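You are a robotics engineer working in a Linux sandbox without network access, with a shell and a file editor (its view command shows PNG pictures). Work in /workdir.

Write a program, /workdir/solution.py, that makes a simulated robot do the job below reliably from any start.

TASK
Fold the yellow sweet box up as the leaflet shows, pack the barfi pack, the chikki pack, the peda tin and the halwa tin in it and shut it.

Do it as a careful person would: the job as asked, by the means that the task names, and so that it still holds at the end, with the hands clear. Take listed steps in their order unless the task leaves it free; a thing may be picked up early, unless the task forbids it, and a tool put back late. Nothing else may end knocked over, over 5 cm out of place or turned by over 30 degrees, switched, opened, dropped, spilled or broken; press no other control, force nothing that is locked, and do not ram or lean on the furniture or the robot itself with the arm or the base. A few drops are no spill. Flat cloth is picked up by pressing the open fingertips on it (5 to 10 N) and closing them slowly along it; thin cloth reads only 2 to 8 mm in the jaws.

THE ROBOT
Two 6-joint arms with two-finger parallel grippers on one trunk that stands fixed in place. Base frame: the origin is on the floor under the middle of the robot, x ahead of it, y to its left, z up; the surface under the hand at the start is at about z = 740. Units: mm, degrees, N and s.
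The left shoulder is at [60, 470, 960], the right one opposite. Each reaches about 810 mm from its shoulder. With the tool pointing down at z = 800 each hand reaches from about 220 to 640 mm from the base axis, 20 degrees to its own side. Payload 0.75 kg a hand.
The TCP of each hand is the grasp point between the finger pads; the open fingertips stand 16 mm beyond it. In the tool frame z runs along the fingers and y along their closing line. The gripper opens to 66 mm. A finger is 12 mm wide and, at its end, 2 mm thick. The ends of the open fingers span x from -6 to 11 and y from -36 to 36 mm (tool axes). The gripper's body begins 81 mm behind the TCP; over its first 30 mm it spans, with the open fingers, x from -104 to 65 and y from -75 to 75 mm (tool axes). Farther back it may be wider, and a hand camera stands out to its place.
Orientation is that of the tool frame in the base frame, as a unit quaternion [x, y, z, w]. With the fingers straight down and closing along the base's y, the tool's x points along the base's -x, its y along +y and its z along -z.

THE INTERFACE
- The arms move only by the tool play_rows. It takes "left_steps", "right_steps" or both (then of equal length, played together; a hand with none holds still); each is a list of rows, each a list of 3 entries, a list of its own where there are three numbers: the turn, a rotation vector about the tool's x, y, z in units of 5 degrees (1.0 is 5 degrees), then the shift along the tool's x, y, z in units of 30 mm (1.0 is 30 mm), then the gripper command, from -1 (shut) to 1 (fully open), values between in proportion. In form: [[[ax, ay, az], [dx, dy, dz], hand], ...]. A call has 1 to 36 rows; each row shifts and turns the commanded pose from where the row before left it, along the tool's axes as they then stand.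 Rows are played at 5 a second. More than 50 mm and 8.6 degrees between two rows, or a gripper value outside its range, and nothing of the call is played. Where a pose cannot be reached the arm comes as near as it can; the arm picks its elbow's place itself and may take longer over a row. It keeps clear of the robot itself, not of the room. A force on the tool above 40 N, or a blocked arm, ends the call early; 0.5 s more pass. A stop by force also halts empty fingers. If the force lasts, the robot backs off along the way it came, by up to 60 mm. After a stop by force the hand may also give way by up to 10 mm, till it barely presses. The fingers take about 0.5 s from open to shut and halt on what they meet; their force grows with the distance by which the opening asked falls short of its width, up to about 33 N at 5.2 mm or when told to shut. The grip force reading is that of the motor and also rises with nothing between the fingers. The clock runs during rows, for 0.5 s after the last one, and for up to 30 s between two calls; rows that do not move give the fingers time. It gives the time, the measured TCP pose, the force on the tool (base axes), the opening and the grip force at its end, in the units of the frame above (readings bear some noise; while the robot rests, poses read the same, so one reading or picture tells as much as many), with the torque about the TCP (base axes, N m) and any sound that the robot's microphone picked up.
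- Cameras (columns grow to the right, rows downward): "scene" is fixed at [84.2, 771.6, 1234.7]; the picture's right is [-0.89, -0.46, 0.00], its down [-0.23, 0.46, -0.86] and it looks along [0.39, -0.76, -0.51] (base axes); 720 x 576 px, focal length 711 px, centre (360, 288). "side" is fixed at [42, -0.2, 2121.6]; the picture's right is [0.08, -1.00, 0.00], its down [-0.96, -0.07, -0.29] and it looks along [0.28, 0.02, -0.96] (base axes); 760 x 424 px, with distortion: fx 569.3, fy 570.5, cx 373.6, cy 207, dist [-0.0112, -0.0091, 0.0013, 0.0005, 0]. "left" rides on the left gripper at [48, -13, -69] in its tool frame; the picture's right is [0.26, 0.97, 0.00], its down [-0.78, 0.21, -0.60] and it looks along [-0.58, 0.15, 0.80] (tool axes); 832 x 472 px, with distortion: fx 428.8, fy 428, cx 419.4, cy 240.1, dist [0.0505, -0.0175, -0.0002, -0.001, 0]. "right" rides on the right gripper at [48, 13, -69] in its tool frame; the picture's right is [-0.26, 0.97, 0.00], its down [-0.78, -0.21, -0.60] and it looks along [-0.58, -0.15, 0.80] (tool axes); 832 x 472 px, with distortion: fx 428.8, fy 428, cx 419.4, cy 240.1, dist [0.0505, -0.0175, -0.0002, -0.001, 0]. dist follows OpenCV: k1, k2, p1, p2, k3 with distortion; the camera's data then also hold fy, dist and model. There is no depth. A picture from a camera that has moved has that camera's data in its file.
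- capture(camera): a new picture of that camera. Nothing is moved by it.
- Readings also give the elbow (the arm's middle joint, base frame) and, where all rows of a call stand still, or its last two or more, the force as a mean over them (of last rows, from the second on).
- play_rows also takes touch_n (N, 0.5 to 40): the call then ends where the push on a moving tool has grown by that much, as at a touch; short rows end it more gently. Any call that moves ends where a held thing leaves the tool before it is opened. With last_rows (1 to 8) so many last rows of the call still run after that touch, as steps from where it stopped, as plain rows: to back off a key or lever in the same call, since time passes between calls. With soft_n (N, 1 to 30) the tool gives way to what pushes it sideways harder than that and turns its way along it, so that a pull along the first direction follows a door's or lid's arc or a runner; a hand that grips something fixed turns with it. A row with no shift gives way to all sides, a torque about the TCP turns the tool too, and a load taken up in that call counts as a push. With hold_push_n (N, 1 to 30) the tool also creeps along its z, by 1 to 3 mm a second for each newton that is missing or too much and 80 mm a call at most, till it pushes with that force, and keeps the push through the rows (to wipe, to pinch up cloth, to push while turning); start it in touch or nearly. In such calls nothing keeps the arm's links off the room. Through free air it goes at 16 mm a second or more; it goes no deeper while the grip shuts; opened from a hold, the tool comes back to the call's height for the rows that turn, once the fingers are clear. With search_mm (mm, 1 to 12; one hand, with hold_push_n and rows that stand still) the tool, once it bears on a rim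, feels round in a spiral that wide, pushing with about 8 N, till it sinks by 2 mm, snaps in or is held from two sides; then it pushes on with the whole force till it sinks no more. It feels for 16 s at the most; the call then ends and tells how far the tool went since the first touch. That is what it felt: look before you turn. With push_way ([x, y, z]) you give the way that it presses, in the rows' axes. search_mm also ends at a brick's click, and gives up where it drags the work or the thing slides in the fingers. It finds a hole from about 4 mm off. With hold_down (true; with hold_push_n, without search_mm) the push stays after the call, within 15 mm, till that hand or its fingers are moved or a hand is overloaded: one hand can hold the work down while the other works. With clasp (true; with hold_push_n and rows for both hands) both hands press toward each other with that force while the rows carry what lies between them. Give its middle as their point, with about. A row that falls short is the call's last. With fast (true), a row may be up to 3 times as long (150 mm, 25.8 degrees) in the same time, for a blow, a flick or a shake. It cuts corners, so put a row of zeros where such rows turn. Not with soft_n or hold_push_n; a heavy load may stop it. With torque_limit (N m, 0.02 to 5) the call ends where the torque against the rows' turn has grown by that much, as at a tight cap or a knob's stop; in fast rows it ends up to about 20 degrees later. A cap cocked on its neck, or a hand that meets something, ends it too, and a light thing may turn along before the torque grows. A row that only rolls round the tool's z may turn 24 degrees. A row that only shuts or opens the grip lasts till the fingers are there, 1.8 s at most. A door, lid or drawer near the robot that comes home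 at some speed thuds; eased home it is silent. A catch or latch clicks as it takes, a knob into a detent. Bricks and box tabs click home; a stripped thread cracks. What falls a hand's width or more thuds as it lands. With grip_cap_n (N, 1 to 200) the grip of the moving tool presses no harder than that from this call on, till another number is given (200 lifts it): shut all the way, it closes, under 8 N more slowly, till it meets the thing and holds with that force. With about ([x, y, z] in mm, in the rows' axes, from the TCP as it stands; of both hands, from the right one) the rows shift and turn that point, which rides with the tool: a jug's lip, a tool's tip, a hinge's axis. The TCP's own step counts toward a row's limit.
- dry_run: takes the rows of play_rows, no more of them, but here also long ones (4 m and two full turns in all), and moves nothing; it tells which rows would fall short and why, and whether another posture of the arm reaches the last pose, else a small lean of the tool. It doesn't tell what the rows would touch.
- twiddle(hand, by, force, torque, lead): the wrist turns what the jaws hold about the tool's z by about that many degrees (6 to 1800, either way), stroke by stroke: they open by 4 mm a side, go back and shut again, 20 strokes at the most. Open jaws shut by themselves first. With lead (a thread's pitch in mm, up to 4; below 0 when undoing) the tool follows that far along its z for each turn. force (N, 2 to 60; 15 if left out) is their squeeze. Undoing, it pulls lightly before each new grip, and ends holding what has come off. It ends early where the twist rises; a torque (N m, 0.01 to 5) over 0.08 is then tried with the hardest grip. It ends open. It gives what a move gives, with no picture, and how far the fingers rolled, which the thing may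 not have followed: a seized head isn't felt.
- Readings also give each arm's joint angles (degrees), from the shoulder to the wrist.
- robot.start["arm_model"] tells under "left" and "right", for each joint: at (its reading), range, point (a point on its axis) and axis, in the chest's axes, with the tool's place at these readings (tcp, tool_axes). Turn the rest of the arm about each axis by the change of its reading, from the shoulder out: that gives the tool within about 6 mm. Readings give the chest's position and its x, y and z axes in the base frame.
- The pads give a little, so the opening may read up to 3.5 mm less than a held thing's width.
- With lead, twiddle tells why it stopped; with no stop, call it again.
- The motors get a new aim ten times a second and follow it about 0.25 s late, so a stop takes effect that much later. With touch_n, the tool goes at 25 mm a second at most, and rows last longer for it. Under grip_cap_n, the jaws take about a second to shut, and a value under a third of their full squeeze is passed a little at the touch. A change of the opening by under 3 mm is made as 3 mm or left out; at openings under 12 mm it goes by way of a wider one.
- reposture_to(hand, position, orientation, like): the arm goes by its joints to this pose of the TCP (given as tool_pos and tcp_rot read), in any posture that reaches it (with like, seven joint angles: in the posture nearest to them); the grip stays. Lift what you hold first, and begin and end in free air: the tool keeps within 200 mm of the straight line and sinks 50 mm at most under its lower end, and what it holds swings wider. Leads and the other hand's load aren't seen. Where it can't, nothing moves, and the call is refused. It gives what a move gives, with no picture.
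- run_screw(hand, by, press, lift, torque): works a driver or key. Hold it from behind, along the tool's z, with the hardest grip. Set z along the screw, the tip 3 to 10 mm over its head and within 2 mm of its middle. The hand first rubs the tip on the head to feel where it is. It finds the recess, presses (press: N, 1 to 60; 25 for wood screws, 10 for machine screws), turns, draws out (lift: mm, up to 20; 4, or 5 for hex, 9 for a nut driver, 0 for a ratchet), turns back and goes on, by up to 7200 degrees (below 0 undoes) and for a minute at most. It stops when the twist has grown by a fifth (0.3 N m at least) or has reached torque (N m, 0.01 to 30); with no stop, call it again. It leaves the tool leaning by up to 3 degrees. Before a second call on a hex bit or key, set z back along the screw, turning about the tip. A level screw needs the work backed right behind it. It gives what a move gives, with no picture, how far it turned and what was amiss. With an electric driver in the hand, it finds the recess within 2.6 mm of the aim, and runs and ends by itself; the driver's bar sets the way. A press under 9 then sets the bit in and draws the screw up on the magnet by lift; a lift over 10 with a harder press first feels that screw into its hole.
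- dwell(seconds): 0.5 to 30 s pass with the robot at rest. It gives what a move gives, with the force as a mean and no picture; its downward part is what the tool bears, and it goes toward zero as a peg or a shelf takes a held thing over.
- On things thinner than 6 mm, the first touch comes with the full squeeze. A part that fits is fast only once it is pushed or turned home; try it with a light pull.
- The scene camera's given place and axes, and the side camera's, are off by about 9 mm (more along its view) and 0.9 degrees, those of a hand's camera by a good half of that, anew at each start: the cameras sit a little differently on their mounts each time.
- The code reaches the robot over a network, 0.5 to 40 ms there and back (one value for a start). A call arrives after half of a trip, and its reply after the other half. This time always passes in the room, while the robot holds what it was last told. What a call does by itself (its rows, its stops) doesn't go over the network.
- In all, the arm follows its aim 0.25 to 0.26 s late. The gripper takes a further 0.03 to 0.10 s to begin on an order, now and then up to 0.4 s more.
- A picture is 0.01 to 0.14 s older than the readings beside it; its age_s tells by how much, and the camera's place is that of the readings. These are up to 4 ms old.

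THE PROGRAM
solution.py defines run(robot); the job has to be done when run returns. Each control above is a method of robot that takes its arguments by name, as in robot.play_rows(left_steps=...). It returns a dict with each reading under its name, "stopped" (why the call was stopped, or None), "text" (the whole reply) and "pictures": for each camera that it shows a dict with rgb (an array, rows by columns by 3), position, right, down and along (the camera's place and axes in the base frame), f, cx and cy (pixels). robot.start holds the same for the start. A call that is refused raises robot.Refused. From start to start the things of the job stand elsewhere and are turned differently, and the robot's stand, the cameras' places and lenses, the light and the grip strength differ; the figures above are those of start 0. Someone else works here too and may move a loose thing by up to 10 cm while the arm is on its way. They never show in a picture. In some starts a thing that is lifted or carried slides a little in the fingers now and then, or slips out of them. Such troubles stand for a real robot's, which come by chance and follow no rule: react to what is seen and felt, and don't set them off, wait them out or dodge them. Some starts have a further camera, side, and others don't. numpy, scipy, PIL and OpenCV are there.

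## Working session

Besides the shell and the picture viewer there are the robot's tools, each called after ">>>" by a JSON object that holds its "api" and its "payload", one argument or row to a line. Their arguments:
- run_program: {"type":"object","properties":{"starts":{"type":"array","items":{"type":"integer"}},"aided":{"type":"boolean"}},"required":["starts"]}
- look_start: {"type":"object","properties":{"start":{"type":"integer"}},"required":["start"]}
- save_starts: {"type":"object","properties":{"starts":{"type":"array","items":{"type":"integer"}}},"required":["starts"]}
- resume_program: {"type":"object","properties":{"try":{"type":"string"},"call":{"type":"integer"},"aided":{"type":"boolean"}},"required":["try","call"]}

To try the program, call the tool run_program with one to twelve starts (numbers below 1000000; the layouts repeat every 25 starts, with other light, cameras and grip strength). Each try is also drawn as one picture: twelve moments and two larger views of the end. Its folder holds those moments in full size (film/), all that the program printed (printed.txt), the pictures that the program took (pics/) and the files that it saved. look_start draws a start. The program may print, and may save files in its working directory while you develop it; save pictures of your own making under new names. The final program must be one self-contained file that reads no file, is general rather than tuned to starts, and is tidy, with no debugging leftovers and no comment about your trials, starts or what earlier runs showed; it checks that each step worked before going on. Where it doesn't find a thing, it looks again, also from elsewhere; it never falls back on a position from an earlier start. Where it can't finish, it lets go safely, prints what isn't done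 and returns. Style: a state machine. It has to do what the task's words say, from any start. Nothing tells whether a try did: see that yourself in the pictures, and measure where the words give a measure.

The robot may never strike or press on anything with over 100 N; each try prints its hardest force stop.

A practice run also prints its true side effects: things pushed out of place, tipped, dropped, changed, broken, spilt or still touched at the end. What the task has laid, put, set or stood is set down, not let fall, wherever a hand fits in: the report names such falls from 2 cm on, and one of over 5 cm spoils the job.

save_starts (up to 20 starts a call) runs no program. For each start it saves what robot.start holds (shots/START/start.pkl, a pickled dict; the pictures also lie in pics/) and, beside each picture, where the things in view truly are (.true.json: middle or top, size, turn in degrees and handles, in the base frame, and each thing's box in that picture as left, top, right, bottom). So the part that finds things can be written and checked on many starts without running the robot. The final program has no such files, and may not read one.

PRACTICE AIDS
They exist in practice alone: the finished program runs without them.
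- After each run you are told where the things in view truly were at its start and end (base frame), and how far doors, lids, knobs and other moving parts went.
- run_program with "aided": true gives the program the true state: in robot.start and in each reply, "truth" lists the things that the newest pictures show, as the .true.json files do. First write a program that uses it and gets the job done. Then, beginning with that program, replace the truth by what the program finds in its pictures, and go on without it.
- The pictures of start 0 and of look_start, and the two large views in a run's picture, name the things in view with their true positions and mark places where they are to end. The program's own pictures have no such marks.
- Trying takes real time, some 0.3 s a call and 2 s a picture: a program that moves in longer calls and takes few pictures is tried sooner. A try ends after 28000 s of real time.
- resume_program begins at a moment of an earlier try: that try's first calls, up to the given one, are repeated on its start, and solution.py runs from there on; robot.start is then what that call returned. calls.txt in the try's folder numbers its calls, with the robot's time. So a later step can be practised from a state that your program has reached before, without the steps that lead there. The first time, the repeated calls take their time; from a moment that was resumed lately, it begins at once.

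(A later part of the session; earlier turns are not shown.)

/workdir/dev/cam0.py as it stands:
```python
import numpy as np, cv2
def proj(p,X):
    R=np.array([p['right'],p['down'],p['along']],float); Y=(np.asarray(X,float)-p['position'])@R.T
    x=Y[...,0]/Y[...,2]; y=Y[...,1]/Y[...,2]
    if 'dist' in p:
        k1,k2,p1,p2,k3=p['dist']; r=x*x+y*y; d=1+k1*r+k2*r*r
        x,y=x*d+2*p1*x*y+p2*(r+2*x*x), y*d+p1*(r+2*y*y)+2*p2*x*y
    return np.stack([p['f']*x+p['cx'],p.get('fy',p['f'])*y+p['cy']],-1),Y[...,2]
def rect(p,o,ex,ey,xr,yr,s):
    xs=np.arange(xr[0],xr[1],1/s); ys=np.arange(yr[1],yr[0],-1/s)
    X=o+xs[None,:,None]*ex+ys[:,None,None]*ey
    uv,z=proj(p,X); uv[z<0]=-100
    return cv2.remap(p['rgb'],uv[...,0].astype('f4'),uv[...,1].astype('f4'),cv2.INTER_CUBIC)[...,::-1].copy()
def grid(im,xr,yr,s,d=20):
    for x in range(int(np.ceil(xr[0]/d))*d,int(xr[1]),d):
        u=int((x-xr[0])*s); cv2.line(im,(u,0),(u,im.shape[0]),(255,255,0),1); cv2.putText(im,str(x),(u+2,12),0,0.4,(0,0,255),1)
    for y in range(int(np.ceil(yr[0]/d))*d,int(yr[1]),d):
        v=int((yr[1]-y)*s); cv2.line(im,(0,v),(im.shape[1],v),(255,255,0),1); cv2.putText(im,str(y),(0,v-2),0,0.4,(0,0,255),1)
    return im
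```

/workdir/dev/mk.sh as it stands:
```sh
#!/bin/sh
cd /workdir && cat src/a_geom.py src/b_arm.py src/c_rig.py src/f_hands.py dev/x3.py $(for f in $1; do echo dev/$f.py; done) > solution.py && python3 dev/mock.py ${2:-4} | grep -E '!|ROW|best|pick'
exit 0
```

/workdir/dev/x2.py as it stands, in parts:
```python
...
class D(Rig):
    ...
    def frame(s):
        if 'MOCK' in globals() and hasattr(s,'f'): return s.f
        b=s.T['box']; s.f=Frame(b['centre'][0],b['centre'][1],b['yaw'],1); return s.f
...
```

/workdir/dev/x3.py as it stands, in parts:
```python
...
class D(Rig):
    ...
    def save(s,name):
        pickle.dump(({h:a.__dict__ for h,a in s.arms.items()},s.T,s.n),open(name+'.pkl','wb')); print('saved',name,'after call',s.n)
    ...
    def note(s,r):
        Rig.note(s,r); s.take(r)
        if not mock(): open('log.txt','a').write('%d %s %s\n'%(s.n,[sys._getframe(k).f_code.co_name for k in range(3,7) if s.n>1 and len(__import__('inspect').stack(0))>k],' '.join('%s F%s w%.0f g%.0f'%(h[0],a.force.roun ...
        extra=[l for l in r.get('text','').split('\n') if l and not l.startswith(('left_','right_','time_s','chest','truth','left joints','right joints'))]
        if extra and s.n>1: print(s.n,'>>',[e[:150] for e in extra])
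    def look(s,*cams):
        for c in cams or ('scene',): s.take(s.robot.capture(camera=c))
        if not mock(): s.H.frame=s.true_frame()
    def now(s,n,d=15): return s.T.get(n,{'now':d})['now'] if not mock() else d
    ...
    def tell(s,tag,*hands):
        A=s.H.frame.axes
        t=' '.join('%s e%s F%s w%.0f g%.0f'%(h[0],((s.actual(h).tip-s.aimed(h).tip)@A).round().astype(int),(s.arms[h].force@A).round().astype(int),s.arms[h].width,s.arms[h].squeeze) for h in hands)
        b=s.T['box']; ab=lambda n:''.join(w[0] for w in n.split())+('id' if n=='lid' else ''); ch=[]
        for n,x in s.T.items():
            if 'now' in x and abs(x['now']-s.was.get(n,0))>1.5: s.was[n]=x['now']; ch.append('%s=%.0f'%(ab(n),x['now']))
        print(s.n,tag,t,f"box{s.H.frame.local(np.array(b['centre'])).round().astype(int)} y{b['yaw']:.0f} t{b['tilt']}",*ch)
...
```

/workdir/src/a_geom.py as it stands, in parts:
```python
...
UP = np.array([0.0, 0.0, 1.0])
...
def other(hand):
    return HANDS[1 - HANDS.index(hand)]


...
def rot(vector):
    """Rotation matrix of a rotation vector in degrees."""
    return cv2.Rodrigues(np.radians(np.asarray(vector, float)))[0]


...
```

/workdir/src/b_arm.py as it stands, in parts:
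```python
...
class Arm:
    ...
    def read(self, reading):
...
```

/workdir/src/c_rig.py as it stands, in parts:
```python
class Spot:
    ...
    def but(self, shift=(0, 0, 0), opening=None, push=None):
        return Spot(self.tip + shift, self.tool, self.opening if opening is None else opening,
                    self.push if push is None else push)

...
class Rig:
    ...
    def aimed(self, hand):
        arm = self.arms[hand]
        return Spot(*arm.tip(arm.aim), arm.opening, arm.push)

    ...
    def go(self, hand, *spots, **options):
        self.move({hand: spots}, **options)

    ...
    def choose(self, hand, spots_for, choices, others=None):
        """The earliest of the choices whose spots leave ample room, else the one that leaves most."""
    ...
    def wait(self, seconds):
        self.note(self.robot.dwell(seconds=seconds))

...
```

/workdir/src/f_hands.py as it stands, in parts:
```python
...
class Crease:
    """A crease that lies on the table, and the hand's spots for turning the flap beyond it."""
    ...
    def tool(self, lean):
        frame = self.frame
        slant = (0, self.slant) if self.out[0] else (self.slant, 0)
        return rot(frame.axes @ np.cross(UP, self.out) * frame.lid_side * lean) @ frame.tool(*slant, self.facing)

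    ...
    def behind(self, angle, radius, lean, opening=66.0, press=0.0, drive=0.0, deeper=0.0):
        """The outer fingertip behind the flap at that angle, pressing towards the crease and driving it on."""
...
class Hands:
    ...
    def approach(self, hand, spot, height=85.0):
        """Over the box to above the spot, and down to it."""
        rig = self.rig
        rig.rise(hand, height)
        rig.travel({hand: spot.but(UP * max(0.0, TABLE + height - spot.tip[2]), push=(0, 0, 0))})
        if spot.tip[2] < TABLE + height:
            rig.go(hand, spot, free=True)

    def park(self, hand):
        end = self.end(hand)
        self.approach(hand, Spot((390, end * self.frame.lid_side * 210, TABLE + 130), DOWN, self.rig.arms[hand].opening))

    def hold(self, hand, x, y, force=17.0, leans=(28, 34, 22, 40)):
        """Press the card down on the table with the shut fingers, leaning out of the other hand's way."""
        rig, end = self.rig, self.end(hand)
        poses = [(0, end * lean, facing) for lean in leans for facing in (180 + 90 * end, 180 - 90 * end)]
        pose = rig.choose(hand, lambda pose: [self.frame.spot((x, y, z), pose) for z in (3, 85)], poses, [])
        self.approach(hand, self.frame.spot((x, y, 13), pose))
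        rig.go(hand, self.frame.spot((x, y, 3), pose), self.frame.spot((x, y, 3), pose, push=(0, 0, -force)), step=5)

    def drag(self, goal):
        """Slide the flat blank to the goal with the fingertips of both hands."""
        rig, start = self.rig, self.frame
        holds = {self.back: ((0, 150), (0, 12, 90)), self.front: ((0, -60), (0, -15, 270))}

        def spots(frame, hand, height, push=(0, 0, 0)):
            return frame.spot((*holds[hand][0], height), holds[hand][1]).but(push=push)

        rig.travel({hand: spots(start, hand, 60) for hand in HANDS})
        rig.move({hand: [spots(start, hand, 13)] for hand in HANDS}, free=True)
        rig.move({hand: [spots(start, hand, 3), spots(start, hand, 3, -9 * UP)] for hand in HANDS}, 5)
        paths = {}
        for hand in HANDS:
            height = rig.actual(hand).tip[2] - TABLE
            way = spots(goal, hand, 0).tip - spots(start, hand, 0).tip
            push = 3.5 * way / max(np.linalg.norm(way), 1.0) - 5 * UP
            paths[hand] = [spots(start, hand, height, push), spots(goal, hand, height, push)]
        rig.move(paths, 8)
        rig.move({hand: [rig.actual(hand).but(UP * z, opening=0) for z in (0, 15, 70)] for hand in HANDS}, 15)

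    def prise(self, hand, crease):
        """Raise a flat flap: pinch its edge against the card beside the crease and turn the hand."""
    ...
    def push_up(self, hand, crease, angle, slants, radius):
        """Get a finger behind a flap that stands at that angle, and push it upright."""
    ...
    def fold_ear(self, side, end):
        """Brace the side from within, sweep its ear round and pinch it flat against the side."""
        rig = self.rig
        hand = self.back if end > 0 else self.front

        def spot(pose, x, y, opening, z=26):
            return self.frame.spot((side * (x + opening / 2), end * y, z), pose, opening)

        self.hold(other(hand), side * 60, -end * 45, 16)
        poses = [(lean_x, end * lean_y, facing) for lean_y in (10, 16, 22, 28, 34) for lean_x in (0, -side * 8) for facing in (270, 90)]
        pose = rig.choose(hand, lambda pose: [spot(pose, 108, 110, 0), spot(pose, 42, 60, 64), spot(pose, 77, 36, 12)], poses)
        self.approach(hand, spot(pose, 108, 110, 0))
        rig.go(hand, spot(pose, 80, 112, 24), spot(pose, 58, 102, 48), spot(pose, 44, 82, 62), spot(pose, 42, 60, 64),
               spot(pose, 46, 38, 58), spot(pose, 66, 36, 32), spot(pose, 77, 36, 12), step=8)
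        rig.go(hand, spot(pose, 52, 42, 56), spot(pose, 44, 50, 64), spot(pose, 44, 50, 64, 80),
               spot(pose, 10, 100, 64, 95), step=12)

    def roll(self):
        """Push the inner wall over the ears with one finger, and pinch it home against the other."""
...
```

>>> {"api": "run_program", "payload": {
  "starts": [4],
  "aided": true
}}

```text
start 4: the program crashed; ended at 267 s after 106 calls; force stops 1, the hardest at 40 N; side effects: none; picture: runs/032_start4/film.png
truly, at the start (base frame, mm): yellow sweet box middle [381.0, -28.0, 741.0], turned 13.0 degrees; barfi pack middle [377.0, -422.0, 751.0], turned -134.0 degrees; yellow sweet box inside top [381.0, -26.0, 743.0], turned 13.0 degrees; chikki pack middle [495.0, -452.0, 750.0], turned -146.0 degrees; peda tin middle [536.0, 279.0, 751.0], turned -115.0 degrees; halwa tin middle [580.0, 379.0, 751.0], turned -88.0 degrees; yellow sweet box lid middle [338.0, 157.0, 741.0], turned to -0.0 degrees (shut 90.0, open 0.0); yellow sweet box back wall middle [359.0, 67.0, 741.0], turned to -0.0 degrees (shut 90.0, open 0.0); yellow sweet box left lid wing middle [243.0, 137.0, 741.0], turned to 0.0 degrees (shut 90.0, open 0.0); yellow sweet box left front ear middle [300.0, -147.0, 741.0], turned to -0.0 degrees (shut 90.0, open 0.0); yellow sweet box left back ear middle [255.0, 42.0, 741.0], turned to 0.0 degrees (shut 90.0, open 0.0); yellow sweet box lid flap middle [318.0, 242.0, 741.0], turned to 0.0 degrees (shut 90.0, open 0.0); yellow sweet box front wall middle [404.0, -122.0, 741.0], turned to -0.0 degrees (shut 90.0, open 0.0); yellow sweet box right lid wing middle [431.0, 182.0, 741.0], turned to 0.0 degrees (shut 90.0, open 0.0); yellow sweet box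 wall top middle [410.0, -150.0, 741.0], turned to -0.0 degrees (shut 90.0, open 0.0); yellow sweet box inner wall middle [417.0, -178.0, 741.0], turned to -0.0 degrees (shut 90.0, open 0.0)
truly, at the end (base frame, mm): yellow sweet box middle [422.0, -93.0, 742.0], turned -27.0 degrees; barfi pack middle [377.0, -422.0, 751.0], turned -134.0 degrees; yellow sweet box inside top [422.0, -91.0, 743.0], turned -27.0 degrees; chikki pack middle [495.0, -452.0, 750.0], turned -146.0 degrees; peda tin middle [536.0, 279.0, 751.0], turned -115.0 degrees; halwa tin middle [580.0, 379.0, 751.0], turned -88.0 degrees; yellow sweet box back wall middle [466.0, -6.0, 742.0], turned to 0.1 degrees (shut 90.0, open 0.0); yellow sweet box left back ear middle [396.0, 24.0, 771.0], turned to 32.1 degrees (shut 90.0, open 0.0); yellow sweet box right back ear middle [545.0, -48.0, 766.0], turned to -1.2 degrees (shut 90.0, open 0.0); yellow sweet box inner wall middle [351.0, -229.0, 750.0], turned to 19.4 degrees (shut 90.0, open 0.0); yellow sweet box wall top middle [364.0, -205.0, 742.0], turned to 0.1 degrees (shut 90.0, open 0.0); yellow sweet box left front ear middle [319.0, -139.0, 773.0], turned to 47.8 degrees (shut 90.0, open 0.0); yellow sweet box front wall middle [377.0, -179.0, 742.0], turned to -0.3 degrees (shut 90.0, open 0.0); yellow sweet box right side middle [501.0, -133.0, 766.0], turned to 73.5 degrees (shut 90.0, open 0.0); yellow sweet box right front ear middle [443.0, -183.0, 774.0], turned to 85.2 degrees (shut 90.0, open 0.0); yellow sweet box left side middle [341.0, -51.0, 766.0], turned to 69.1 degrees (shut 90.0, open 0.0)
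truly, parts that move: yellow sweet box lid turns from 90 (shut) to 0 (open) degrees: -0 at the start, -0.3 to -0 on the way, -0.1 at the end; yellow sweet box back wall turns from 90 (shut) to 0 (open) degrees: -0 at the start, -0.5 to 0.3 on the way, 0.1 at the end; yellow sweet box left lid wing turns from 90 (shut) to 0 (open) degrees: 0 at the start, 0 to 0.3 on the way, 0.3 at the end; yellow sweet box left front ear turns from 90 (shut) to 0 (open) degrees: -0 at the start, -0 to 165 on the way, 47.8 at the end; yellow sweet box left back ear turns from 90 (shut) to 0 (open) degrees: 0 at the start, -5.3 to 64.6 on the way, 32.1 at the end; yellow sweet box lid flap turns from 90 (shut) to 0 (open) degrees: 0 at the start, 0 to 0.3 on the way, 0.3 at the end; yellow sweet box front wall turns from 90 (shut) to 0 (open) degrees: -0 at the start, -0.7 to 0.6 on the way, -0.3 at the end; yellow sweet box right lid wing turns from 90 (shut) to 0 (open) degrees: 0 at the start, 0 to 0.3 on the way, 0.2 at the end
rdest at 40 N']
88 >> ['stops so far: 1, the hardest at 40 N']
89 >> ['stops so far: 1, the hardest at 40 N']
90 >> ['stops so far: 1, the hardest at 40 N']
91 >> ['stops so far: 1, the hardest at 40 N']
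91 ear  box[ 21 -41   1] y-27 t0 lfe=47 ls=69
92 >> ['stops so far: 1, the hardest at 40 N']
93 >> ['stops so far: 1, the hardest at 40 N']
94 >> ['stops so far: 1, the hardest at 40 N']
saved ears after call 95
96 >> ['stops so far: 1, the hardest at 40 N']
97 >> ['stops so far: 1, the hardest at 40 N']
98 >> ['stops so far: 1, the hardest at 40 N']
99 >> ['stops so far: 1, the hardest at 40 N']
100 >> ['stops so far: 1, the hardest at 40 N']
101 >> ['stops so far: 1, the hardest at 40 N', 'stopped in row 2 (right hand): the held thing left the tool; the commanded pose is now the measured one']
102 >> ['stops so far: 1, the hardest at 40 N']
103 prised  box[0 0 2] y-27 t0 iw=19
  !call 104 hands 43 table 103 margin -4 x 305 approach hold
104 >> ['stops so far: 1, the hardest at 40 N']
105 >> ['stops so far: 1, the hardest at 40 N']
  !call 106 hands 55 table 41 margin -13 x 305 go approach
106 >> ['left hand out of reach, approached as far as the arm can: row 3 (row 3: joint 2 at its end (1 is at the shoulder); short by 7.0 mm and 0.0 degrees)', 'stops so far: 1, the hardest at 40 N']
Traceback (most recent call last):
  File "solution.py", line 634, in run
    H.hold(L,0,55,leans=(34,28))
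    ~~~~~~^^^^^^^^^^^^^^^^^^^^^^
  File "solution.py", line 449, in hold
    self.approach(hand, self.frame.spot((x, y, 13), pose))
    ~~~~~~~~~~~~~^^^^^^^^^^^^^^^^^^^^^^^^^^^^^^^^^^^^^^^^^
  File "solution.py", line 438, in approach
    rig.go(hand, spot, free=True)
    ~~~~~~^^^^^^^^^^^^^^^^^^^^^^^
  File "solution.py", line 312, in go
    self.move({hand: spots}, **options)
    ~~~~~~~~~^^^^^^^^^^^^^^^^^^^^^^^^^^
  File "solution.py", line 309, in move
    self.play(self.line_steps(paths, step), free, **options)
    ~~~~~~~~~^^^^^^^^^^^^^^^^^^^^^^^^^^^^^^^^^^^^^^^^^^^^^^^
  File "solution.py", line 603, in play
    Rig.play(s,steps,free and not mock(),**o)
    ~~~~~~~~^^^^^^^^^^^^^^^^^^^^^^^^^^^^^^^^^
  File "solution.py", line 303, in play
    raise Stopped(self.reply["stopped"] or "a pose was out of reach")
<run_path>.Stopped: a pose was out of reach
```

```bash
cd /workdir; sed -i "s/'truth','left joints'/'truth','stops so far','left joints'/" dev/x3.py; grep -v "stops so far: 1, the hardest at 40 N'\]" runs/032_start4/printed.txt | cut -c1-220 | head -40; cut -c1-170 runs/032_start4/log.txt | sed -n '5,35p'
```

```text
5 dragged  box[0 4 2] y4 t0
16 prised  box[0 0 2] y2 t0
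24 prised  box[0 0 1] y-2 t0 rs=19
31 >> ['stops so far: 1, the hardest at 40 N', 'stopped in row 1 (right hand): the force on the tool passed its limit at 40 N (the readings are from after the stop); the commanded pose is now the me']
33 prised  box[0 0 1] y0 t0 ls=19
46 left side r e[-2 -5 -7] F[ 0  1 -5] w66 g0 box[4 1 1] y1 t0 ls=72
53 right side r e[-1 -4 -8] F[ 6  4 -4] w66 g0 box[3 1 1] y1 t0 rs=80
saved sides after call 53
64 ear  box[0 1 1] y1 t0 rfe=86 rs=74
72 ear  box[0 1 1] y1 t0 lfe=85 ls=68
83 ear  box[ 23 -44   1] y-27 t0 lfe=40 lbe=32 ls=72
91 ear  box[ 21 -41   1] y-27 t0 lfe=47 ls=69
saved ears after call 95
101 >> ['stops so far: 1, the hardest at 40 N', 'stopped in row 2 (right hand): the held thing left the tool; the commanded pose is now the measured one']
103 prised  box[0 0 2] y-27 t0 iw=19
  !call 104 hands 43 table 103 margin -4 x 305 approach hold
  !call 106 hands 55 table 41 margin -13 x 305 go approach
Traceback (most recent call last):
  File "solution.py", line 634, in run
    H.hold(L,0,55,leans=(34,28))
    ~~~~~~^^^^^^^^^^^^^^^^^^^^^^
  File "solution.py", line 449, in hold
    self.approach(hand, self.frame.spot((x, y, 13), pose))
    ~~~~~~~~~~~~~^^^^^^^^^^^^^^^^^^^^^^^^^^^^^^^^^^^^^^^^^
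  File "solution.py", line 438, in approach
    rig.go(hand, spot, free=True)
    ~~~~~~^^^^^^^^^^^^^^^^^^^^^^^
  File "solution.py", line 312, in go
    self.move({hand: spots}, **options)
    ~~~~~~~~~^^^^^^^^^^^^^^^^^^^^^^^^^^
  File "solution.py", line 309, in move
    self.play(self.line_steps(paths, step), free, **options)
    ~~~~~~~~~^^^^^^^^^^^^^^^^^^^^^^^^^^^^^^^^^^^^^^^^^^^^^^^
  File "solution.py", line 603, in play
    Rig.play(s,steps,free and not mock(),**o)
    ~~~~~~~~^^^^^^^^^^^^^^^^^^^^^^^^^^^^^^^^^
4 ['move', 'drag', 'run', '<module>'] l F[-7  6  4] w0 g19 r F[5 7 2] w0 g20
5 ['move', 'drag', 'run', '<module>'] l F[ 1  0 -4] w0 g20 r F[ 1  0 -4] w0 g19
6 ['move', 'go', 'rise', 'approach'] l F[ 1 -1 -5] w0 g19 r F[ 0  0 -5] w0 g19
7 ['travel', 'approach', 'park', 'run'] l F[ 5 -4 -3] w0 g20 r F[ 1  1 -4] w0 g19
9 ['move', 'go', 'rise', 'approach'] l F[ 5 -4 -3] w0 g19 r F[ 1  1 -5] w0 g19
10 ['travel', 'approach', 'prise', 'prise'] l F[ 4 -3 -3] w0 g20 r F[-10  -7  -1] w66 g0
11 ['move', 'go', 'approach', 'prise'] l F[ 4 -3 -2] w0 g20 r F[-2 -2  2] w66 g0
12 ['move', 'go', 'prise', 'prise'] l F[ 3 -2 -2] w0 g19 r F[ 4  5 27] w65 g0
13 ['move', 'go', 'prise', 'prise'] l F[ 3 -3 -3] w0 g20 r F[10  8 29] w60 g8
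14 ['prise', 'prise', 'run', '<module>'] l F[ 3 -3 -2] w0 g20 r F[ 6  5 10] w42 g0
15 ['move', 'go', 'prise', 'prise'] l F[ 2 -2 -1] w0 g20 r F[-10  -8   0] w66 g0
17 ['move', 'go', 'rise', 'approach'] l F[ 3 -2 -2] w0 g19 r F[ 6  5 -3] w66 g0
18 ['travel', 'approach', 'prise', 'prise'] l F[ 3 -2 -1] w0 g20 r F[-12 -10  -1] w66 g0
19 ['move', 'go', 'approach', 'prise'] l F[ 2 -2 -2] w0 g20 r F[2 1 3] w66 g0
20 ['move', 'go', 'prise', 'prise'] l F[ 2 -2 -2] w0 g20 r F[ 6  6 26] w65 g0
21 ['move', 'go', 'prise', 'prise'] l F[ 2  0 -1] w0 g20 r F[-2 -4 25] w61 g9
22 ['prise', 'prise', 'run', '<module>'] l F[ 2 -2 -1] w0 g19 r F[ 7  5 14] w47 g0
23 ['move', 'go', 'prise', 'prise'] l F[ 2 -2 -1] w0 g20 r F[-10  -9   0] w66 g0
25 ['move', 'go', 'rise', 'approach'] l F[ 3 -2 -1] w0 g20 r F[ 1  1 -4] w66 g0
26 ['travel', 'approach', 'prise', 'prise'] l F[ 1 -2 -2] w0 g20 r F[ 5  7 -2] w66 g0
27 ['move', 'go', 'approach', 'prise'] l F[ 1 -1 -1] w0 g20 r F[1 0 4] w66 g0
28 ['move', 'go', 'prise', 'prise'] l F[ 1 -1 -1] w0 g20 r F[-1 -1 24] w66 g1
29 ['move', 'go', 'prise', 'prise'] l F[ 1 -2 -1] w0 g20 r F[-1 -2 32] w60 g10
30 ['prise', 'prise', 'run', '<module>'] l F[ 1 -1  0] w0 g20 r F[-11 -12  32] w54 g8
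31 ['move', 'go', 'prise', 'prise'] l F[ 3 -3  1] w0 g20 r F[3 2 2] w44 g0
32 ['move', 'go', 'free', 'prise'] l F[ 2 -2  1] w0 g20 r F[ 0  1 -5] w66 g0
34 ['travel', 'approach', 'park', 'run'] l F[2 0 1] w0 g20 r F[ 4  5 -1] w66 g0
35 ['park', 'run', '<module>', '_run_code'] l F[ 1 -2  0] w0 g20 r F[1 0 2] w66 g0
36 ['travel', 'approach', 'hold', 'run'] l F[-5  7  2] w0 g20 r F[0 1 1] w66 g0
37 ['hold', 'run', '<module>', '_run_code'] l F[0 1 2] w0 g20 r F[1 1 1] w66 g0
38 ['move', 'go', 'approach', 'hold'] l F[-5  5  2] w0 g20 r F[0 1 1] w66 g0
```

View /workdir/runs/032_start4/film.png

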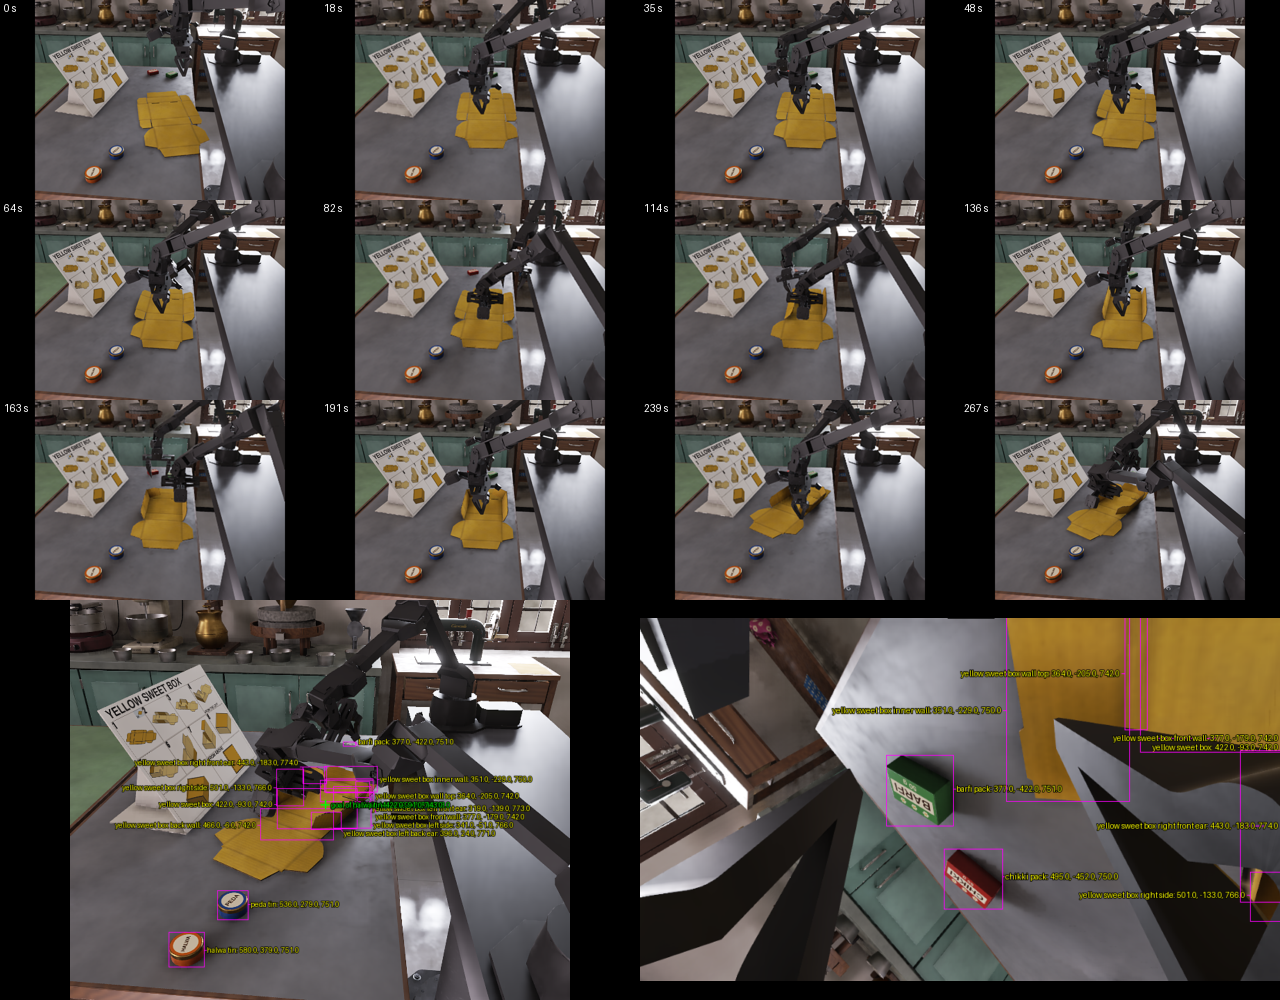

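```bash
cd /workdir; cat dev/fit0.py | head -60; python3 - <<'E'
import json,glob
for f in glob.glob('/workdir/shots/4/pics/*scene*.true.json'):
    for t in json.load(open(f))['things']:
        if any(k in t['name'] for k in ('wall top','inner wall','right side','right front ear','right back ear',' lid')) or t['name']=='yellow sweet box': print({k:v for k,v in t.items() if k!='box'})
E
```

```text
import numpy as np, cv2
from scipy.spatial.transform import Rotation as Rot
from scipy.optimize import least_squares
from cam0 import *
HALF=[(0,-177),(27,-177),(28,-180),(59,-180),(60,-177),(75,-177),(77,-129.4),(77,-122.6),(81,-122.6),(81,-71.6),(83,-71.6),(83,-126.8),(120,-126.8),(130.5,-110),(130.5,-68.2),(132.6,-68.2),(132.6,68.2),(130.5,68.2),(130.5,108),(120,125.2),(84,125.2),(84,71.6),(81,71.6),(81,122.6),(77,122.6),(77,127),(88,131),(99,140),(110,156),(119,182),(119,232),(77,249),(77,255.6),(72,255.6),(66,297.8),(0,297.8)]
def outline(H=HALF):
    H=np.array(H,float); return np.vstack([H[1:-1],(H*[-1,1])[::-1][1:-1]])
SLOTS=[np.array([(26,-67),(26,-62.5),(61,-62.5),(61,-67)]),np.array([(-61,-67),(-61,-62.5),(-26,-62.5),(-26,-67)])]
def yellow(rgb):
    f=rgb.astype('f4'); r,g,b=f[...,0],f[...,1],f[...,2]
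    return np.minimum(r,g*1.2)-b, f.max(-1)
def ymask(rgb):
    y,v=yellow(cv2.GaussianBlur(rgb,(0,0),1)); return (y>0.4*v)&(y>20)
def moved(p,x):
    R=np.array([p['right'],p['down'],p['along']],float); u,_,v=np.linalg.svd(R); R=u@v
    R=R@Rot.from_rotvec(np.radians(x[3:6])).as_matrix().T
    return dict(p,position=p['position']+x[:3],right=R[0],down=R[1],along=R[2])
def samples(polys,step=3):
    P=[];N=[]
    for poly in polys:
        for a,b in zip(poly,np.roll(poly,-1,0)):
            L=np.linalg.norm(b-a); n=int(L/step)
            if L<4: continue
            for t in (np.arange(n)+.5)/n: P.append(a+(b-a)*t); N.append(np.array([b[1]-a[1],a[0]-b[0]])/L)
    return np.array(P),np.array(N)
def fingermask(p,h,w,o,R,grow):
    m=np.zeros(p['rgb'].shape[:2],'u1')
    for s in (1,-1):
        pts=[]
        for d,xa,xb,yi,yo in ((0,-6,6,0,1),(20,-12,12,2,11),(40,-19,17,3.5,21),(55,-25,26,5,26),(68,-29,30,6,28.5)):
            pts+=[(x,s*(w/2+y),16-d) for x in(xa,xb) for y in (yi,yo)]
        q=dict(p); q.pop('dist'); uv,z=proj(q,o+np.array(pts)@R.T)
        cv2.fillConvexPoly(m,cv2.convexHull(uv[z>3].astype('i4')),1)
    return cv2.dilate(m,cv2.getStructuringElement(cv2.MORPH_ELLIPSE,(2*grow+1,)*2))>0
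def tobase(xy,c,yaw,z=743):
    R=np.array([[np.cos(yaw),-np.sin(yaw)],[np.sin(yaw),np.cos(yaw)]]); w=xy@R.T+c
    return np.concatenate([w,np.full(w.shape[:-1]+(1,),z)],-1)
def rays(p,uv):
    K=np.array([[p['f'],0,p['cx']],[0,p.get('fy',p['f']),p['cy']],[0,0,1]])
    xy=cv2.undistortPoints(uv.reshape(-1,1,2).astype('f8'),K,np.array(p.get('dist',[0]*5),float))[:,0]
    return np.c_[xy,np.ones(len(xy))]
def fitflat(p,c,yaw,fm,x0=np.zeros(6),H=HALF):
    ym=ymask(p['rgb']); v=p['rgb'].max(-1)
    valid=~(fm&~ym&(v<95))
    S=2; M=np.zeros((900*S//2,700*S//2),'u1'); off=np.array([350,400]); cv2.fillPoly(M,[((outline(H)+off)).astype('i4')],1)
    sd=cv2.distanceTransform(1-M,cv2.DIST_L2,3)-cv2.distanceTransform(M,cv2.DIST_L2,3)
    g=np.stack(np.meshgrid(np.arange(6,832,12),np.arange(6,472,12)),-1).reshape(-1,2); g=g[valid[g[:,1],g[:,0]]]
    lab=cv2.morphologyEx(ym.astype('u1'),cv2.MORPH_CLOSE,np.ones((15,15)))[g[:,1],g[:,0]]*2.-1; D=rays(p,g)
    Rb=np.array([[np.cos(yaw),-np.sin(yaw)],[np.sin(yaw),np.cos(yaw)]])
    from scipy.ndimage import map_coordinates
    def res(x):
        q=moved(p,x); d=D@np.array([q['right'],q['down'],q['along']]); t=(743-q['position'][2])/np.minimum(d[:,2],-.05)
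        w=((q['position']+d*t[:,None])[:,:2]-c)@Rb+off
        s=map_coordinates(sd,[w[:,1],w[:,0]],order=1,mode='nearest')
        return np.r_[np.maximum(s*lab,0)/t*100,x[:3]/10,x[3:]/3]
    x=least_squares(res,x0,loss='cauchy',f_scale=5,diff_step=None,x_scale=[5,5,5,1,1,1]).x
    x=least_squares(res,x,loss='cauchy',f_scale=1,x_scale=[5,5,5,1,1,1]).x
    P,N=samples([outline(H)]+SLOTS); Y,_=yellow(cv2.GaussianBlur(p['rgb'],(0,0),.7))
    X=tobase(P,c,yaw); X2=tobase(P+N,c,yaw)
    T=tobase(P+N[:,::-1]*[1,-1],c,yaw)
{'name': 'yellow sweet box', 'centre': [381.0, -28.0, 741.0], 'size': [163.0, 143.0, 3.0], 'yaw': 13.0, 'tilt': 0, 'foot_top_z': [740.0, 743.0]}
{'name': 'yellow sweet box lid', 'centre': [338.0, 157.0, 741.0], 'moves': 'turns', 'axis': [0.97, 0.23, 0.0], 'pivot': [353.0, 92.0, 741.0], 'now': -0.0, 'shut_open': [90.0, 0.0]}
{'name': 'yellow sweet box left lid wing', 'centre': [243.0, 137.0, 741.0], 'handles': [[225.0, 146.0, 741.0]], 'moves': 'turns', 'axis': [-0.23, 0.97, 0.0], 'pivot': [263.0, 139.0, 741.0], 'now': 0.0, 'shut_open': [90.0, 0.0]}
{'name': 'yellow sweet box lid flap', 'centre': [318.0, 242.0, 741.0], 'handles': [[315.0, 255.0, 741.0]], 'moves': 'turns', 'axis': [0.97, 0.23, 0.0], 'pivot': [323.0, 221.0, 741.0], 'now': 0.0, 'shut_open': [90.0, 0.0]}
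{'name': 'yellow sweet box right lid wing', 'centre': [431.0, 182.0, 741.0], 'handles': [[443.0, 197.0, 741.0]], 'moves': 'turns', 'axis': [0.23, -0.97, 0.0], 'pivot': [413.0, 174.0, 741.0], 'now': 0.0, 'shut_open': [90.0, 0.0]}
{'name': 'yellow sweet box wall top', 'centre': [410.0, -150.0, 741.0], 'moves': 'turns', 'axis': [-0.97, -0.23, 0.0], 'pivot': [410.0, -147.0, 741.0], 'now': -0.0, 'shut_open': [90.0, 0.0]}
{'name': 'yellow sweet box inner wall', 'centre': [417.0, -178.0, 741.0], 'handles': [[421.0, -195.0, 741.0]], 'moves': 'turns', 'axis': [-0.97, -0.23, 0.0], 'pivot': [411.0, -154.0, 741.0], 'now': -0.0, 'shut_open': [90.0, 0.0]}
```

```bash
cd /workdir; cat > src/d_box.py <<'E'


# ---------------------------------------------------------------- the box

def mirrored(outline):
    return [(-x, y) for x, y in outline]


def whole(half):
    return half + mirrored(half)[::-1]


def list_panels():
    """Each panel's parent, a point of its crease, the way out from the crease, and its outline on the flat blank."""
    panels = {
        "base": (None, (0, 0), (1, 0), whole([(81.6, -71.6), (81.6, 71.6)])),
        "front": ("base", (0, -71.6), (0, -1), whole([(81.1, -71.6), (81.1, -122.6)])),
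        "top": ("front", (0, -122.6), (0, -1), whole([(77.2, -122.6), (77.2, -129.4)])),
        "inner": ("top", (0, -129.4), (0, -1),
                  whole([(77, -129.4), (75, -177), (60, -177), (59, -180), (28, -180), (27, -177)])),
        "back": ("base", (0, 71.6), (0, 1), whole([(81.1, 71.6), (81.1, 122.6)])),
        "lid": ("back", (0, 122.6), (0, 1), whole([(77.1, 122.6), (77.1, 255.6)])),
        "flap": ("lid", (0, 255.6), (0, 1), whole([(72, 255.6), (66, 297.8)]))}
    for name, s in (("far", 1), ("near", -1)):
        for part, parent, (x, y), (dx, dy), outline in (
                ("side", "base", (81.6, 0), (1, 0), [(81.6, -68.2), (132.6, -68.2), (132.6, 68.2), (81.6, 68.2)]),
                ("front ear", name + " side", (107, -68.2), (0, -1),
                 [(84, -68.2), (84, -127.1), (120, -127.1), (130.4, -107), (130.4, -68.2)]),
                ("back ear", name + " side", (107, 68.2), (0, 1),
                 [(84, 68.2), (84, 125.4), (120, 125.4), (130.4, 107), (130.4, 68.2)]),
                ("wing", "lid", (77.1, 204), (1, 0),
                 [(77.1, 127), (88, 131), (99, 140), (110, 156), (119.6, 178), (119.6, 232), (77.1, 249)])):
            panels[name + " " + part] = (parent, (s * x, y), (s * dx, dy), outline if s > 0 else mirrored(outline))
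    return panels


PANELS = list_panels()
CARD = 3.0


def folded(angles):
    """For each panel, the turn and the shift that take it from the flat blank to its place in the box's frame."""
    places = {}
    for name, (parent, point, out, _) in PANELS.items():
        turn, shift = places[parent] if parent else (np.eye(3), np.zeros(3))
        pivot = np.array([*point, CARD / 2])
        own = rot(np.array([out[1], -out[0], 0.0]) * angles.get(name, 0.0))
        places[name] = (turn @ own, shift + turn @ (pivot - own @ pivot))
    return places


def rim(name, step):
    """Points along a panel's outline, on the flat blank."""
    corners = np.array(PANELS[name][3], float)
    points = [np.linspace(a, b, int(np.linalg.norm(b - a) / step) + 1, endpoint=False)
              for a, b in zip(corners, np.roll(corners, -1, 0))]
    return np.c_[np.vstack(points), np.full(sum(map(len, points)), CARD / 2)]
E
python3 - <<'E'
p='/workdir/src/f_hands.py'; s=open(p).read()
s=s.replace('''        self.hold(other(hand), side * 60, -end * 45, 16)
''','''        self.brace(other(hand), side)
''')
s=s.replace('''    def drag(self, goal):''','''    def brace(self, hand, side):
        """Take a side by its faces, and keep it upright and the box down."""
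        rig, end = self.rig, self.end(hand)

        def spot(pose, x, z, opening, force=0):
            return self.frame.spot((side * x, end * (22 + 0.5 * z), z), pose, opening, (0, 0, -force))

        poses = [(lean_x, end * lean, facing) for lean in (28, 34, 22) for lean_x in (0, -side * 6)
                 for facing in (180 + 90 * end, 180 - 90 * end)]
        pose = rig.choose(hand, lambda pose: [spot(pose, 93, 85, 56), spot(pose, 88, 26, 56)], poses, [])
        self.approach(hand, spot(pose, 93, 70, 56))
        rig.go(hand, spot(pose, 88, 26, 56), spot(pose, 82, 26, 0), spot(pose, 82, 26, 0), spot(pose, 82, 26, 0, 12), step=12)

    def unbrace(self, hand):
        spot = self.rig.aimed(hand).but(push=(0, 0, 0))
        self.rig.go(hand, spot, spot.but(opening=50), spot.but(-70 * spot.tool[:, 2], 50))

    def drag(self, goal):''')
s=s.replace('''               spot(pose, 10, 100, 64, 95), step=12)''','''               spot(pose, 10, 100, 64, 95), step=12)
        self.unbrace(other(hand))''')
open(p,'w').write(s)
p='/workdir/dev/mk.sh'; s=open(p).read()
s=s.replace('src/c_rig.py','src/c_rig.py src/d_box.py'); open(p,'w').write(s)
E
cat > dev/e13.py <<'E'
RESUME='/workdir/runs/032_start4/sides.pkl'
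def run(robot):
    m=D(robot); H=m.H
    H.park(R); H.park(L); m.look()
    for sx,sy in ((1,-1),(-1,-1),(-1,1),(1,1)):
        H.fold_ear(sx,sy); m.tell('ear')
        if sx==sy: H.park(L); H.park(R); m.look(); m.tell('look')
    m.save('ears')
E
dev/mk.sh e13
```

```text
(no output)
```

>>> {"api": "resume_program", "payload": {
  "try": "032_start4",
  "call": 53,
  "aided": true
}}

```text
start 4: the program ran to its end; ended at 256 s after 42 calls; force stops 1, the hardest at 40 N; side effects: none; picture: runs/033_start4/film.png
truly, at the start (base frame, mm): yellow sweet box middle [381.0, -28.0, 741.0], turned 13.0 degrees; barfi pack middle [377.0, -422.0, 751.0], turned -134.0 degrees; yellow sweet box inside top [381.0, -26.0, 743.0], turned 13.0 degrees; chikki pack middle [495.0, -452.0, 750.0], turned -146.0 degrees; peda tin middle [536.0, 279.0, 751.0], turned -115.0 degrees; halwa tin middle [580.0, 379.0, 751.0], turned -88.0 degrees; yellow sweet box lid middle [338.0, 157.0, 741.0], turned to -0.0 degrees (shut 90.0, open 0.0); yellow sweet box back wall middle [359.0, 67.0, 741.0], turned to -0.0 degrees (shut 90.0, open 0.0); yellow sweet box left lid wing middle [243.0, 137.0, 741.0], turned to 0.0 degrees (shut 90.0, open 0.0); yellow sweet box left front ear middle [300.0, -147.0, 741.0], turned to -0.0 degrees (shut 90.0, open 0.0); yellow sweet box left back ear middle [255.0, 42.0, 741.0], turned to 0.0 degrees (shut 90.0, open 0.0); yellow sweet box lid flap middle [318.0, 242.0, 741.0], turned to 0.0 degrees (shut 90.0, open 0.0); yellow sweet box front wall middle [404.0, -122.0, 741.0], turned to -0.0 degrees (shut 90.0, open 0.0); yellow sweet box right lid wing middle [431.0, 182.0, 741.0], turned to 0.0 degrees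 (shut 90.0, open 0.0); yellow sweet box wall top middle [410.0, -150.0, 741.0], turned to -0.0 degrees (shut 90.0, open 0.0); yellow sweet box inner wall middle [417.0, -178.0, 741.0], turned to -0.0 degrees (shut 90.0, open 0.0)
truly, at the end (base frame, mm): yellow sweet box middle [394.0, -66.0, 741.0], turned 1.0 degrees; barfi pack middle [377.0, -422.0, 751.0], turned -134.0 degrees; yellow sweet box inside top [394.0, -65.0, 743.0], turned 1.0 degrees; chikki pack middle [495.0, -452.0, 750.0], turned -146.0 degrees; peda tin middle [536.0, 279.0, 751.0], turned -115.0 degrees; halwa tin middle [580.0, 379.0, 751.0], turned -88.0 degrees; yellow sweet box left front ear middle [333.0, -144.0, 774.0], turned to 73.3 degrees (shut 90.0, open 0.0); yellow sweet box lid flap middle [388.0, 210.0, 742.0], turned to 0.3 degrees (shut 90.0, open 0.0); yellow sweet box inner wall middle [397.0, -221.0, 742.0], turned to -0.0 degrees (shut 90.0, open 0.0); yellow sweet box wall top middle [396.0, -193.0, 742.0], turned to -0.0 degrees (shut 90.0, open 0.0); yellow sweet box right front ear middle [452.0, -136.0, 771.0], turned to 85.3 degrees (shut 90.0, open 0.0); yellow sweet box front wall middle [396.0, -164.0, 742.0], turned to 0.3 degrees (shut 90.0, open 0.0); yellow sweet box lid middle [389.0, 123.0, 742.0], turned to -0.0 degrees (shut 90.0, open 0.0); yellow sweet box right lid wing middle [486.0, 128.0, 742.0], turned to 0.2 degrees (shut 90.0, open 0.0); yellow sweet box left lid wing middle [293.0, 124.0, 742.0], turned to 0.3 degrees (shut 90.0, open 0.0); yellow sweet box left side middle [304.0, -68.0, 766.0], turned to 72.3 degrees (shut 90.0, open 0.0)
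truly, parts that move: yellow sweet box lid turns from 90 (shut) to 0 (open) degrees: -0 at the start, -0.3 to -0 on the way, -0 at the end; yellow sweet box back wall turns from 90 (shut) to 0 (open) degrees: -0 at the start, -0 to 0.3 on the way, 0 at the end; yellow sweet box left lid wing turns from 90 (shut) to 0 (open) degrees: 0 at the start, 0 to 0.3 on the way, 0.3 at the end; yellow sweet box left front ear turns from 90 (shut) to 0 (open) degrees: -0 at the start, -0 to 169.4 on the way, 73.3 at the end; yellow sweet box left back ear turns from 90 (shut) to 0 (open) degrees: 0 at the start, 0 to 168.8 on the way, 87 at the end; yellow sweet box lid flap turns from 90 (shut) to 0 (open) degrees: 0 at the start, 0 to 0.3 on the way, 0.3 at the end; yellow sweet box front wall turns from 90 (shut) to 0 (open) degrees: -0 at the start, -0 to 0.4 on the way, 0.3 at the end; yellow sweet box right lid wing turns from 90 (shut) to 0 (open) degrees: 0 at the start, 0 to 0.3 on the way, 0.2 at the end
65 ear  box[0 0 2] y1 t0 rfe=86 ls=72 rs=81
73 ear  box[ 0 -1  2] y1 t0 lfe=86
76 look  box[0 0 2] y1 t0
84 ear  box[-1 -1  1] y0 t0 lfe=73 lbe=87
92 ear  box[ 1 -2  1] y1 t0 rbe=88
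95 look  box[0 0 1] y1 t0
saved ears after call 95
```

```bash
cd /workdir; cat > dev/e14.py <<'E'
RESUME='/workdir/runs/033_start4/ears.pkl'
def run(robot):
    m=D(robot); H=m.H
    m.prise(R,'inner wall,wall top',(0,-125.5),(0,-1),51.5)
    H.hold(L,0,50,leans=(34,28))
    a=(m.now('wall top')+m.now('inner wall',5))/2+m.now('front wall',0)
    c=Crease(H.frame,(0,-71.6),(0,-1),104); H.push_up(R,c,a,(0,8,-8),45); m.tell('up',R)
    m.go(R,c.behind(92,42,5,50,drive=5),step=8); m.wait(5); m.tell('90',R)
    m.go(R,c.behind(60,60,8),c.behind(45,90,8),c.behind(45,90,8).but(55*UP),step=12); m.tell('rest',R); m.look(); m.tell(''); m.save('front')
    H.roll(); H.park(R); H.park(L); m.look(); m.tell('end'); m.save('rolled')
E
dev/mk.sh e14
```

```text
(no output)
```

>>> {"api": "resume_program", "payload": {
  "try": "033_start4",
  "call": 95,
  "aided": true
}}

```text
start 4: the program crashed; ended at 309 s after 25 calls; force stops 1, the hardest at 40 N; side effects: sweet box is still touched; sweet box inner is still touched; picture: runs/034_start4/film.png
truly, at the start (base frame, mm): yellow sweet box middle [381.0, -28.0, 741.0], turned 13.0 degrees; barfi pack middle [377.0, -422.0, 751.0], turned -134.0 degrees; yellow sweet box inside top [381.0, -26.0, 743.0], turned 13.0 degrees; chikki pack middle [495.0, -452.0, 750.0], turned -146.0 degrees; peda tin middle [536.0, 279.0, 751.0], turned -115.0 degrees; halwa tin middle [580.0, 379.0, 751.0], turned -88.0 degrees; yellow sweet box lid middle [338.0, 157.0, 741.0], turned to -0.0 degrees (shut 90.0, open 0.0); yellow sweet box back wall middle [359.0, 67.0, 741.0], turned to -0.0 degrees (shut 90.0, open 0.0); yellow sweet box left lid wing middle [243.0, 137.0, 741.0], turned to 0.0 degrees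 (shut 90.0, open 0.0); yellow sweet box left front ear middle [300.0, -147.0, 741.0], turned to -0.0 degrees (shut 90.0, open 0.0); yellow sweet box left back ear middle [255.0, 42.0, 741.0], turned to 0.0 degrees (shut 90.0, open 0.0); yellow sweet box lid flap middle [318.0, 242.0, 741.0], turned to 0.0 degrees (shut 90.0, open 0.0); yellow sweet box front wall middle [404.0, -122.0, 741.0], turned to -0.0 degrees (shut 90.0, open 0.0); yellow sweet box right lid wing middle [431.0, 182.0, 741.0], turned to 0.0 degrees (shut 90.0, open 0.0); yellow sweet box wall top middle [410.0, -150.0, 741.0], turned to -0.0 degrees (shut 90.0, open 0.0); yellow sweet box inner wall middle [417.0, -178.0, 741.0], turned to -0.0 degrees (shut 90.0, open 0.0)
truly, at the end (base frame, mm): yellow sweet box middle [397.0, -52.0, 741.0], turned 2.0 degrees; barfi pack middle [377.0, -422.0, 751.0], turned -134.0 degrees; yellow sweet box inside top [397.0, -50.0, 743.0], turned 2.0 degrees; chikki pack middle [495.0, -452.0, 750.0], turned -146.0 degrees; peda tin middle [536.0, 279.0, 751.0], turned -115.0 degrees; halwa tin middle [580.0, 379.0, 751.0], turned -88.0 degrees; yellow sweet box inner wall middle [400.0, -123.0, 792.0], turned to 107.5 degrees (shut 90.0, open 0.0); yellow sweet box back wall middle [394.0, 45.0, 742.0], turned to 0.1 degrees (shut 90.0, open 0.0); yellow sweet box wall top middle [400.0, -147.0, 790.0], turned to 12.0 degrees (shut 90.0, open 0.0); yellow sweet box left back ear middle [343.0, 16.0, 766.0], turned to 86.6 degrees (shut 90.0, open 0.0); yellow sweet box right back ear middle [447.0, 20.0, 767.0], turned to 87.0 degrees (shut 90.0, open 0.0); yellow sweet box front wall middle [400.0, -135.0, 764.0], turned to 63.0 degrees (shut 90.0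, open 0.0); yellow sweet box right front ear middle [453.0, -108.0, 767.0], turned to 109.2 degrees (shut 90.0, open 0.0); yellow sweet box left front ear middle [336.0, -99.0, 766.0], turned to 141.1 degrees (shut 90.0, open 0.0); yellow sweet box left side middle [317.0, -54.0, 767.0], turned to 92.0 degrees (shut 90.0, open 0.0); yellow sweet box right side middle [478.0, -49.0, 767.0], turned to 90.5 degrees (shut 90.0, open 0.0)
truly, parts that move: yellow sweet box lid turns from 90 (shut) to 0 (open) degrees: -0 at the start, -0.3 to -0 on the way, -0.1 at the end; yellow sweet box back wall turns from 90 (shut) to 0 (open) degrees: -0 at the start, -0 to 0.3 on the way, 0.1 at the end; yellow sweet box left lid wing turns from 90 (shut) to 0 (open) degrees: 0 at the start, 0 to 0.3 on the way, 0.3 at the end; yellow sweet box left front ear turns from 90 (shut) to 0 (open) degrees: -0 at the start, -0 to 169.4 on the way, 141.1 at the end; yellow sweet box left back ear turns from 90 (shut) to 0 (open) degrees: 0 at the start, 0 to 168.8 on the way, 86.6 at the end; yellow sweet box lid flap turns from 90 (shut) to 0 (open) degrees: 0 at the start, 0 to 0.3 on the way, 0.3 at the end; yellow sweet box front wall turns from 90 (shut) to 0 (open) degrees: -0 at the start, -0.3 to 63 on the way, 63 at the end; yellow sweet box right lid wing turns from 90 (shut) to 0 (open) degrees: 0 at the start, 0 to 0.2 on the way, 0.2 at the end
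102 prised  box[0 0 2] y2 t0 lfe=73 lbe=87 iw=19 rfe=85 rbe=88 ls=72 rs=81
110 up r e[ 3 -1  8] F[-10 -12  12] w51 g3 box[0 0 1] y2 t0 lfe=83 fw=35 wt=15 iw=99
112 90 r e[ 3  8 11] F[-4 -7  9] w50 g1 box[0 0 1] y2 t0 lfe=127 fw=62 rfe=110 ls=82 rs=84
113 rest r e[ 0 -1 -1] F[ 2  0 -5] w66 g0 box[0 0 1] y2 t0 lfe=86 fw=29 wt=4 iw=58 ls=72 rs=81
114   box[0 0 1] y2 t0
saved front after call 114
117 roll 3 r e[-2  5  1] F[-7 -5  1] w48 g0 box[0 0 1] y2 t0 fw=36 iw=62 rfe=86
118 roll 6 r e[-1  7 13] F[-9 -6 22] w47 g0 box[0 0 1] y2 t0 lfe=122 fw=54 wt=12 iw=107 rfe=100 ls=83 rs=87
119 roll 8 r e[-1 15 25] F[-14  -8  31] w32 g0 box[0 0 1] y2 t0 lfe=141 fw=63 rfe=109 ls=92 rs=91
120 >> ['stopped in row 2 (right hand): the force on the tool passed its limit at 40 N (the readings are from after the stop); the commanded pose is now the me']
Traceback (most recent call last):
  File "solution.py", line 705, in run
    H.roll(); H.park(R); H.park(L); m.look(); m.tell('end'); m.save('rolled')
    ~~~~~~^^
  File "solution.py", line 629, in roll
    rig.go(hand, *spots[k - (2 if k in (3, 8, 10) else 3):k], step=7)
    ~~~~~~^^^^^^^^^^^^^^^^^^^^^^^^^^^^^^^^^^^^^^^^^^^^^^^^^^^^^^^^^^^
  File "solution.py", line 312, in go
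    self.move({hand: spots}, **options)
    ~~~~~~~~~^^^^^^^^^^^^^^^^^^^^^^^^^^
  File "solution.py", line 309, in move
    self.play(self.line_steps(paths, step), free, **options)
    ~~~~~~~~~^^^^^^^^^^^^^^^^^^^^^^^^^^^^^^^^^^^^^^^^^^^^^^^
  File "solution.py", line 678, in play
    Rig.play(s,steps,free and not mock(),**o)
    ~~~~~~~~^^^^^^^^^^^^^^^^^^^^^^^^^^^^^^^^^
  File "solution.py", line 303, in play
    raise Stopped(self.reply["stopped"] or "a pose was out of reach")
<run_path>.Stopped: stopped in row 2 (right hand): the force on the tool passed its limit at 40 N (the readings are from after the stop); the commanded pose is now the measured one
```

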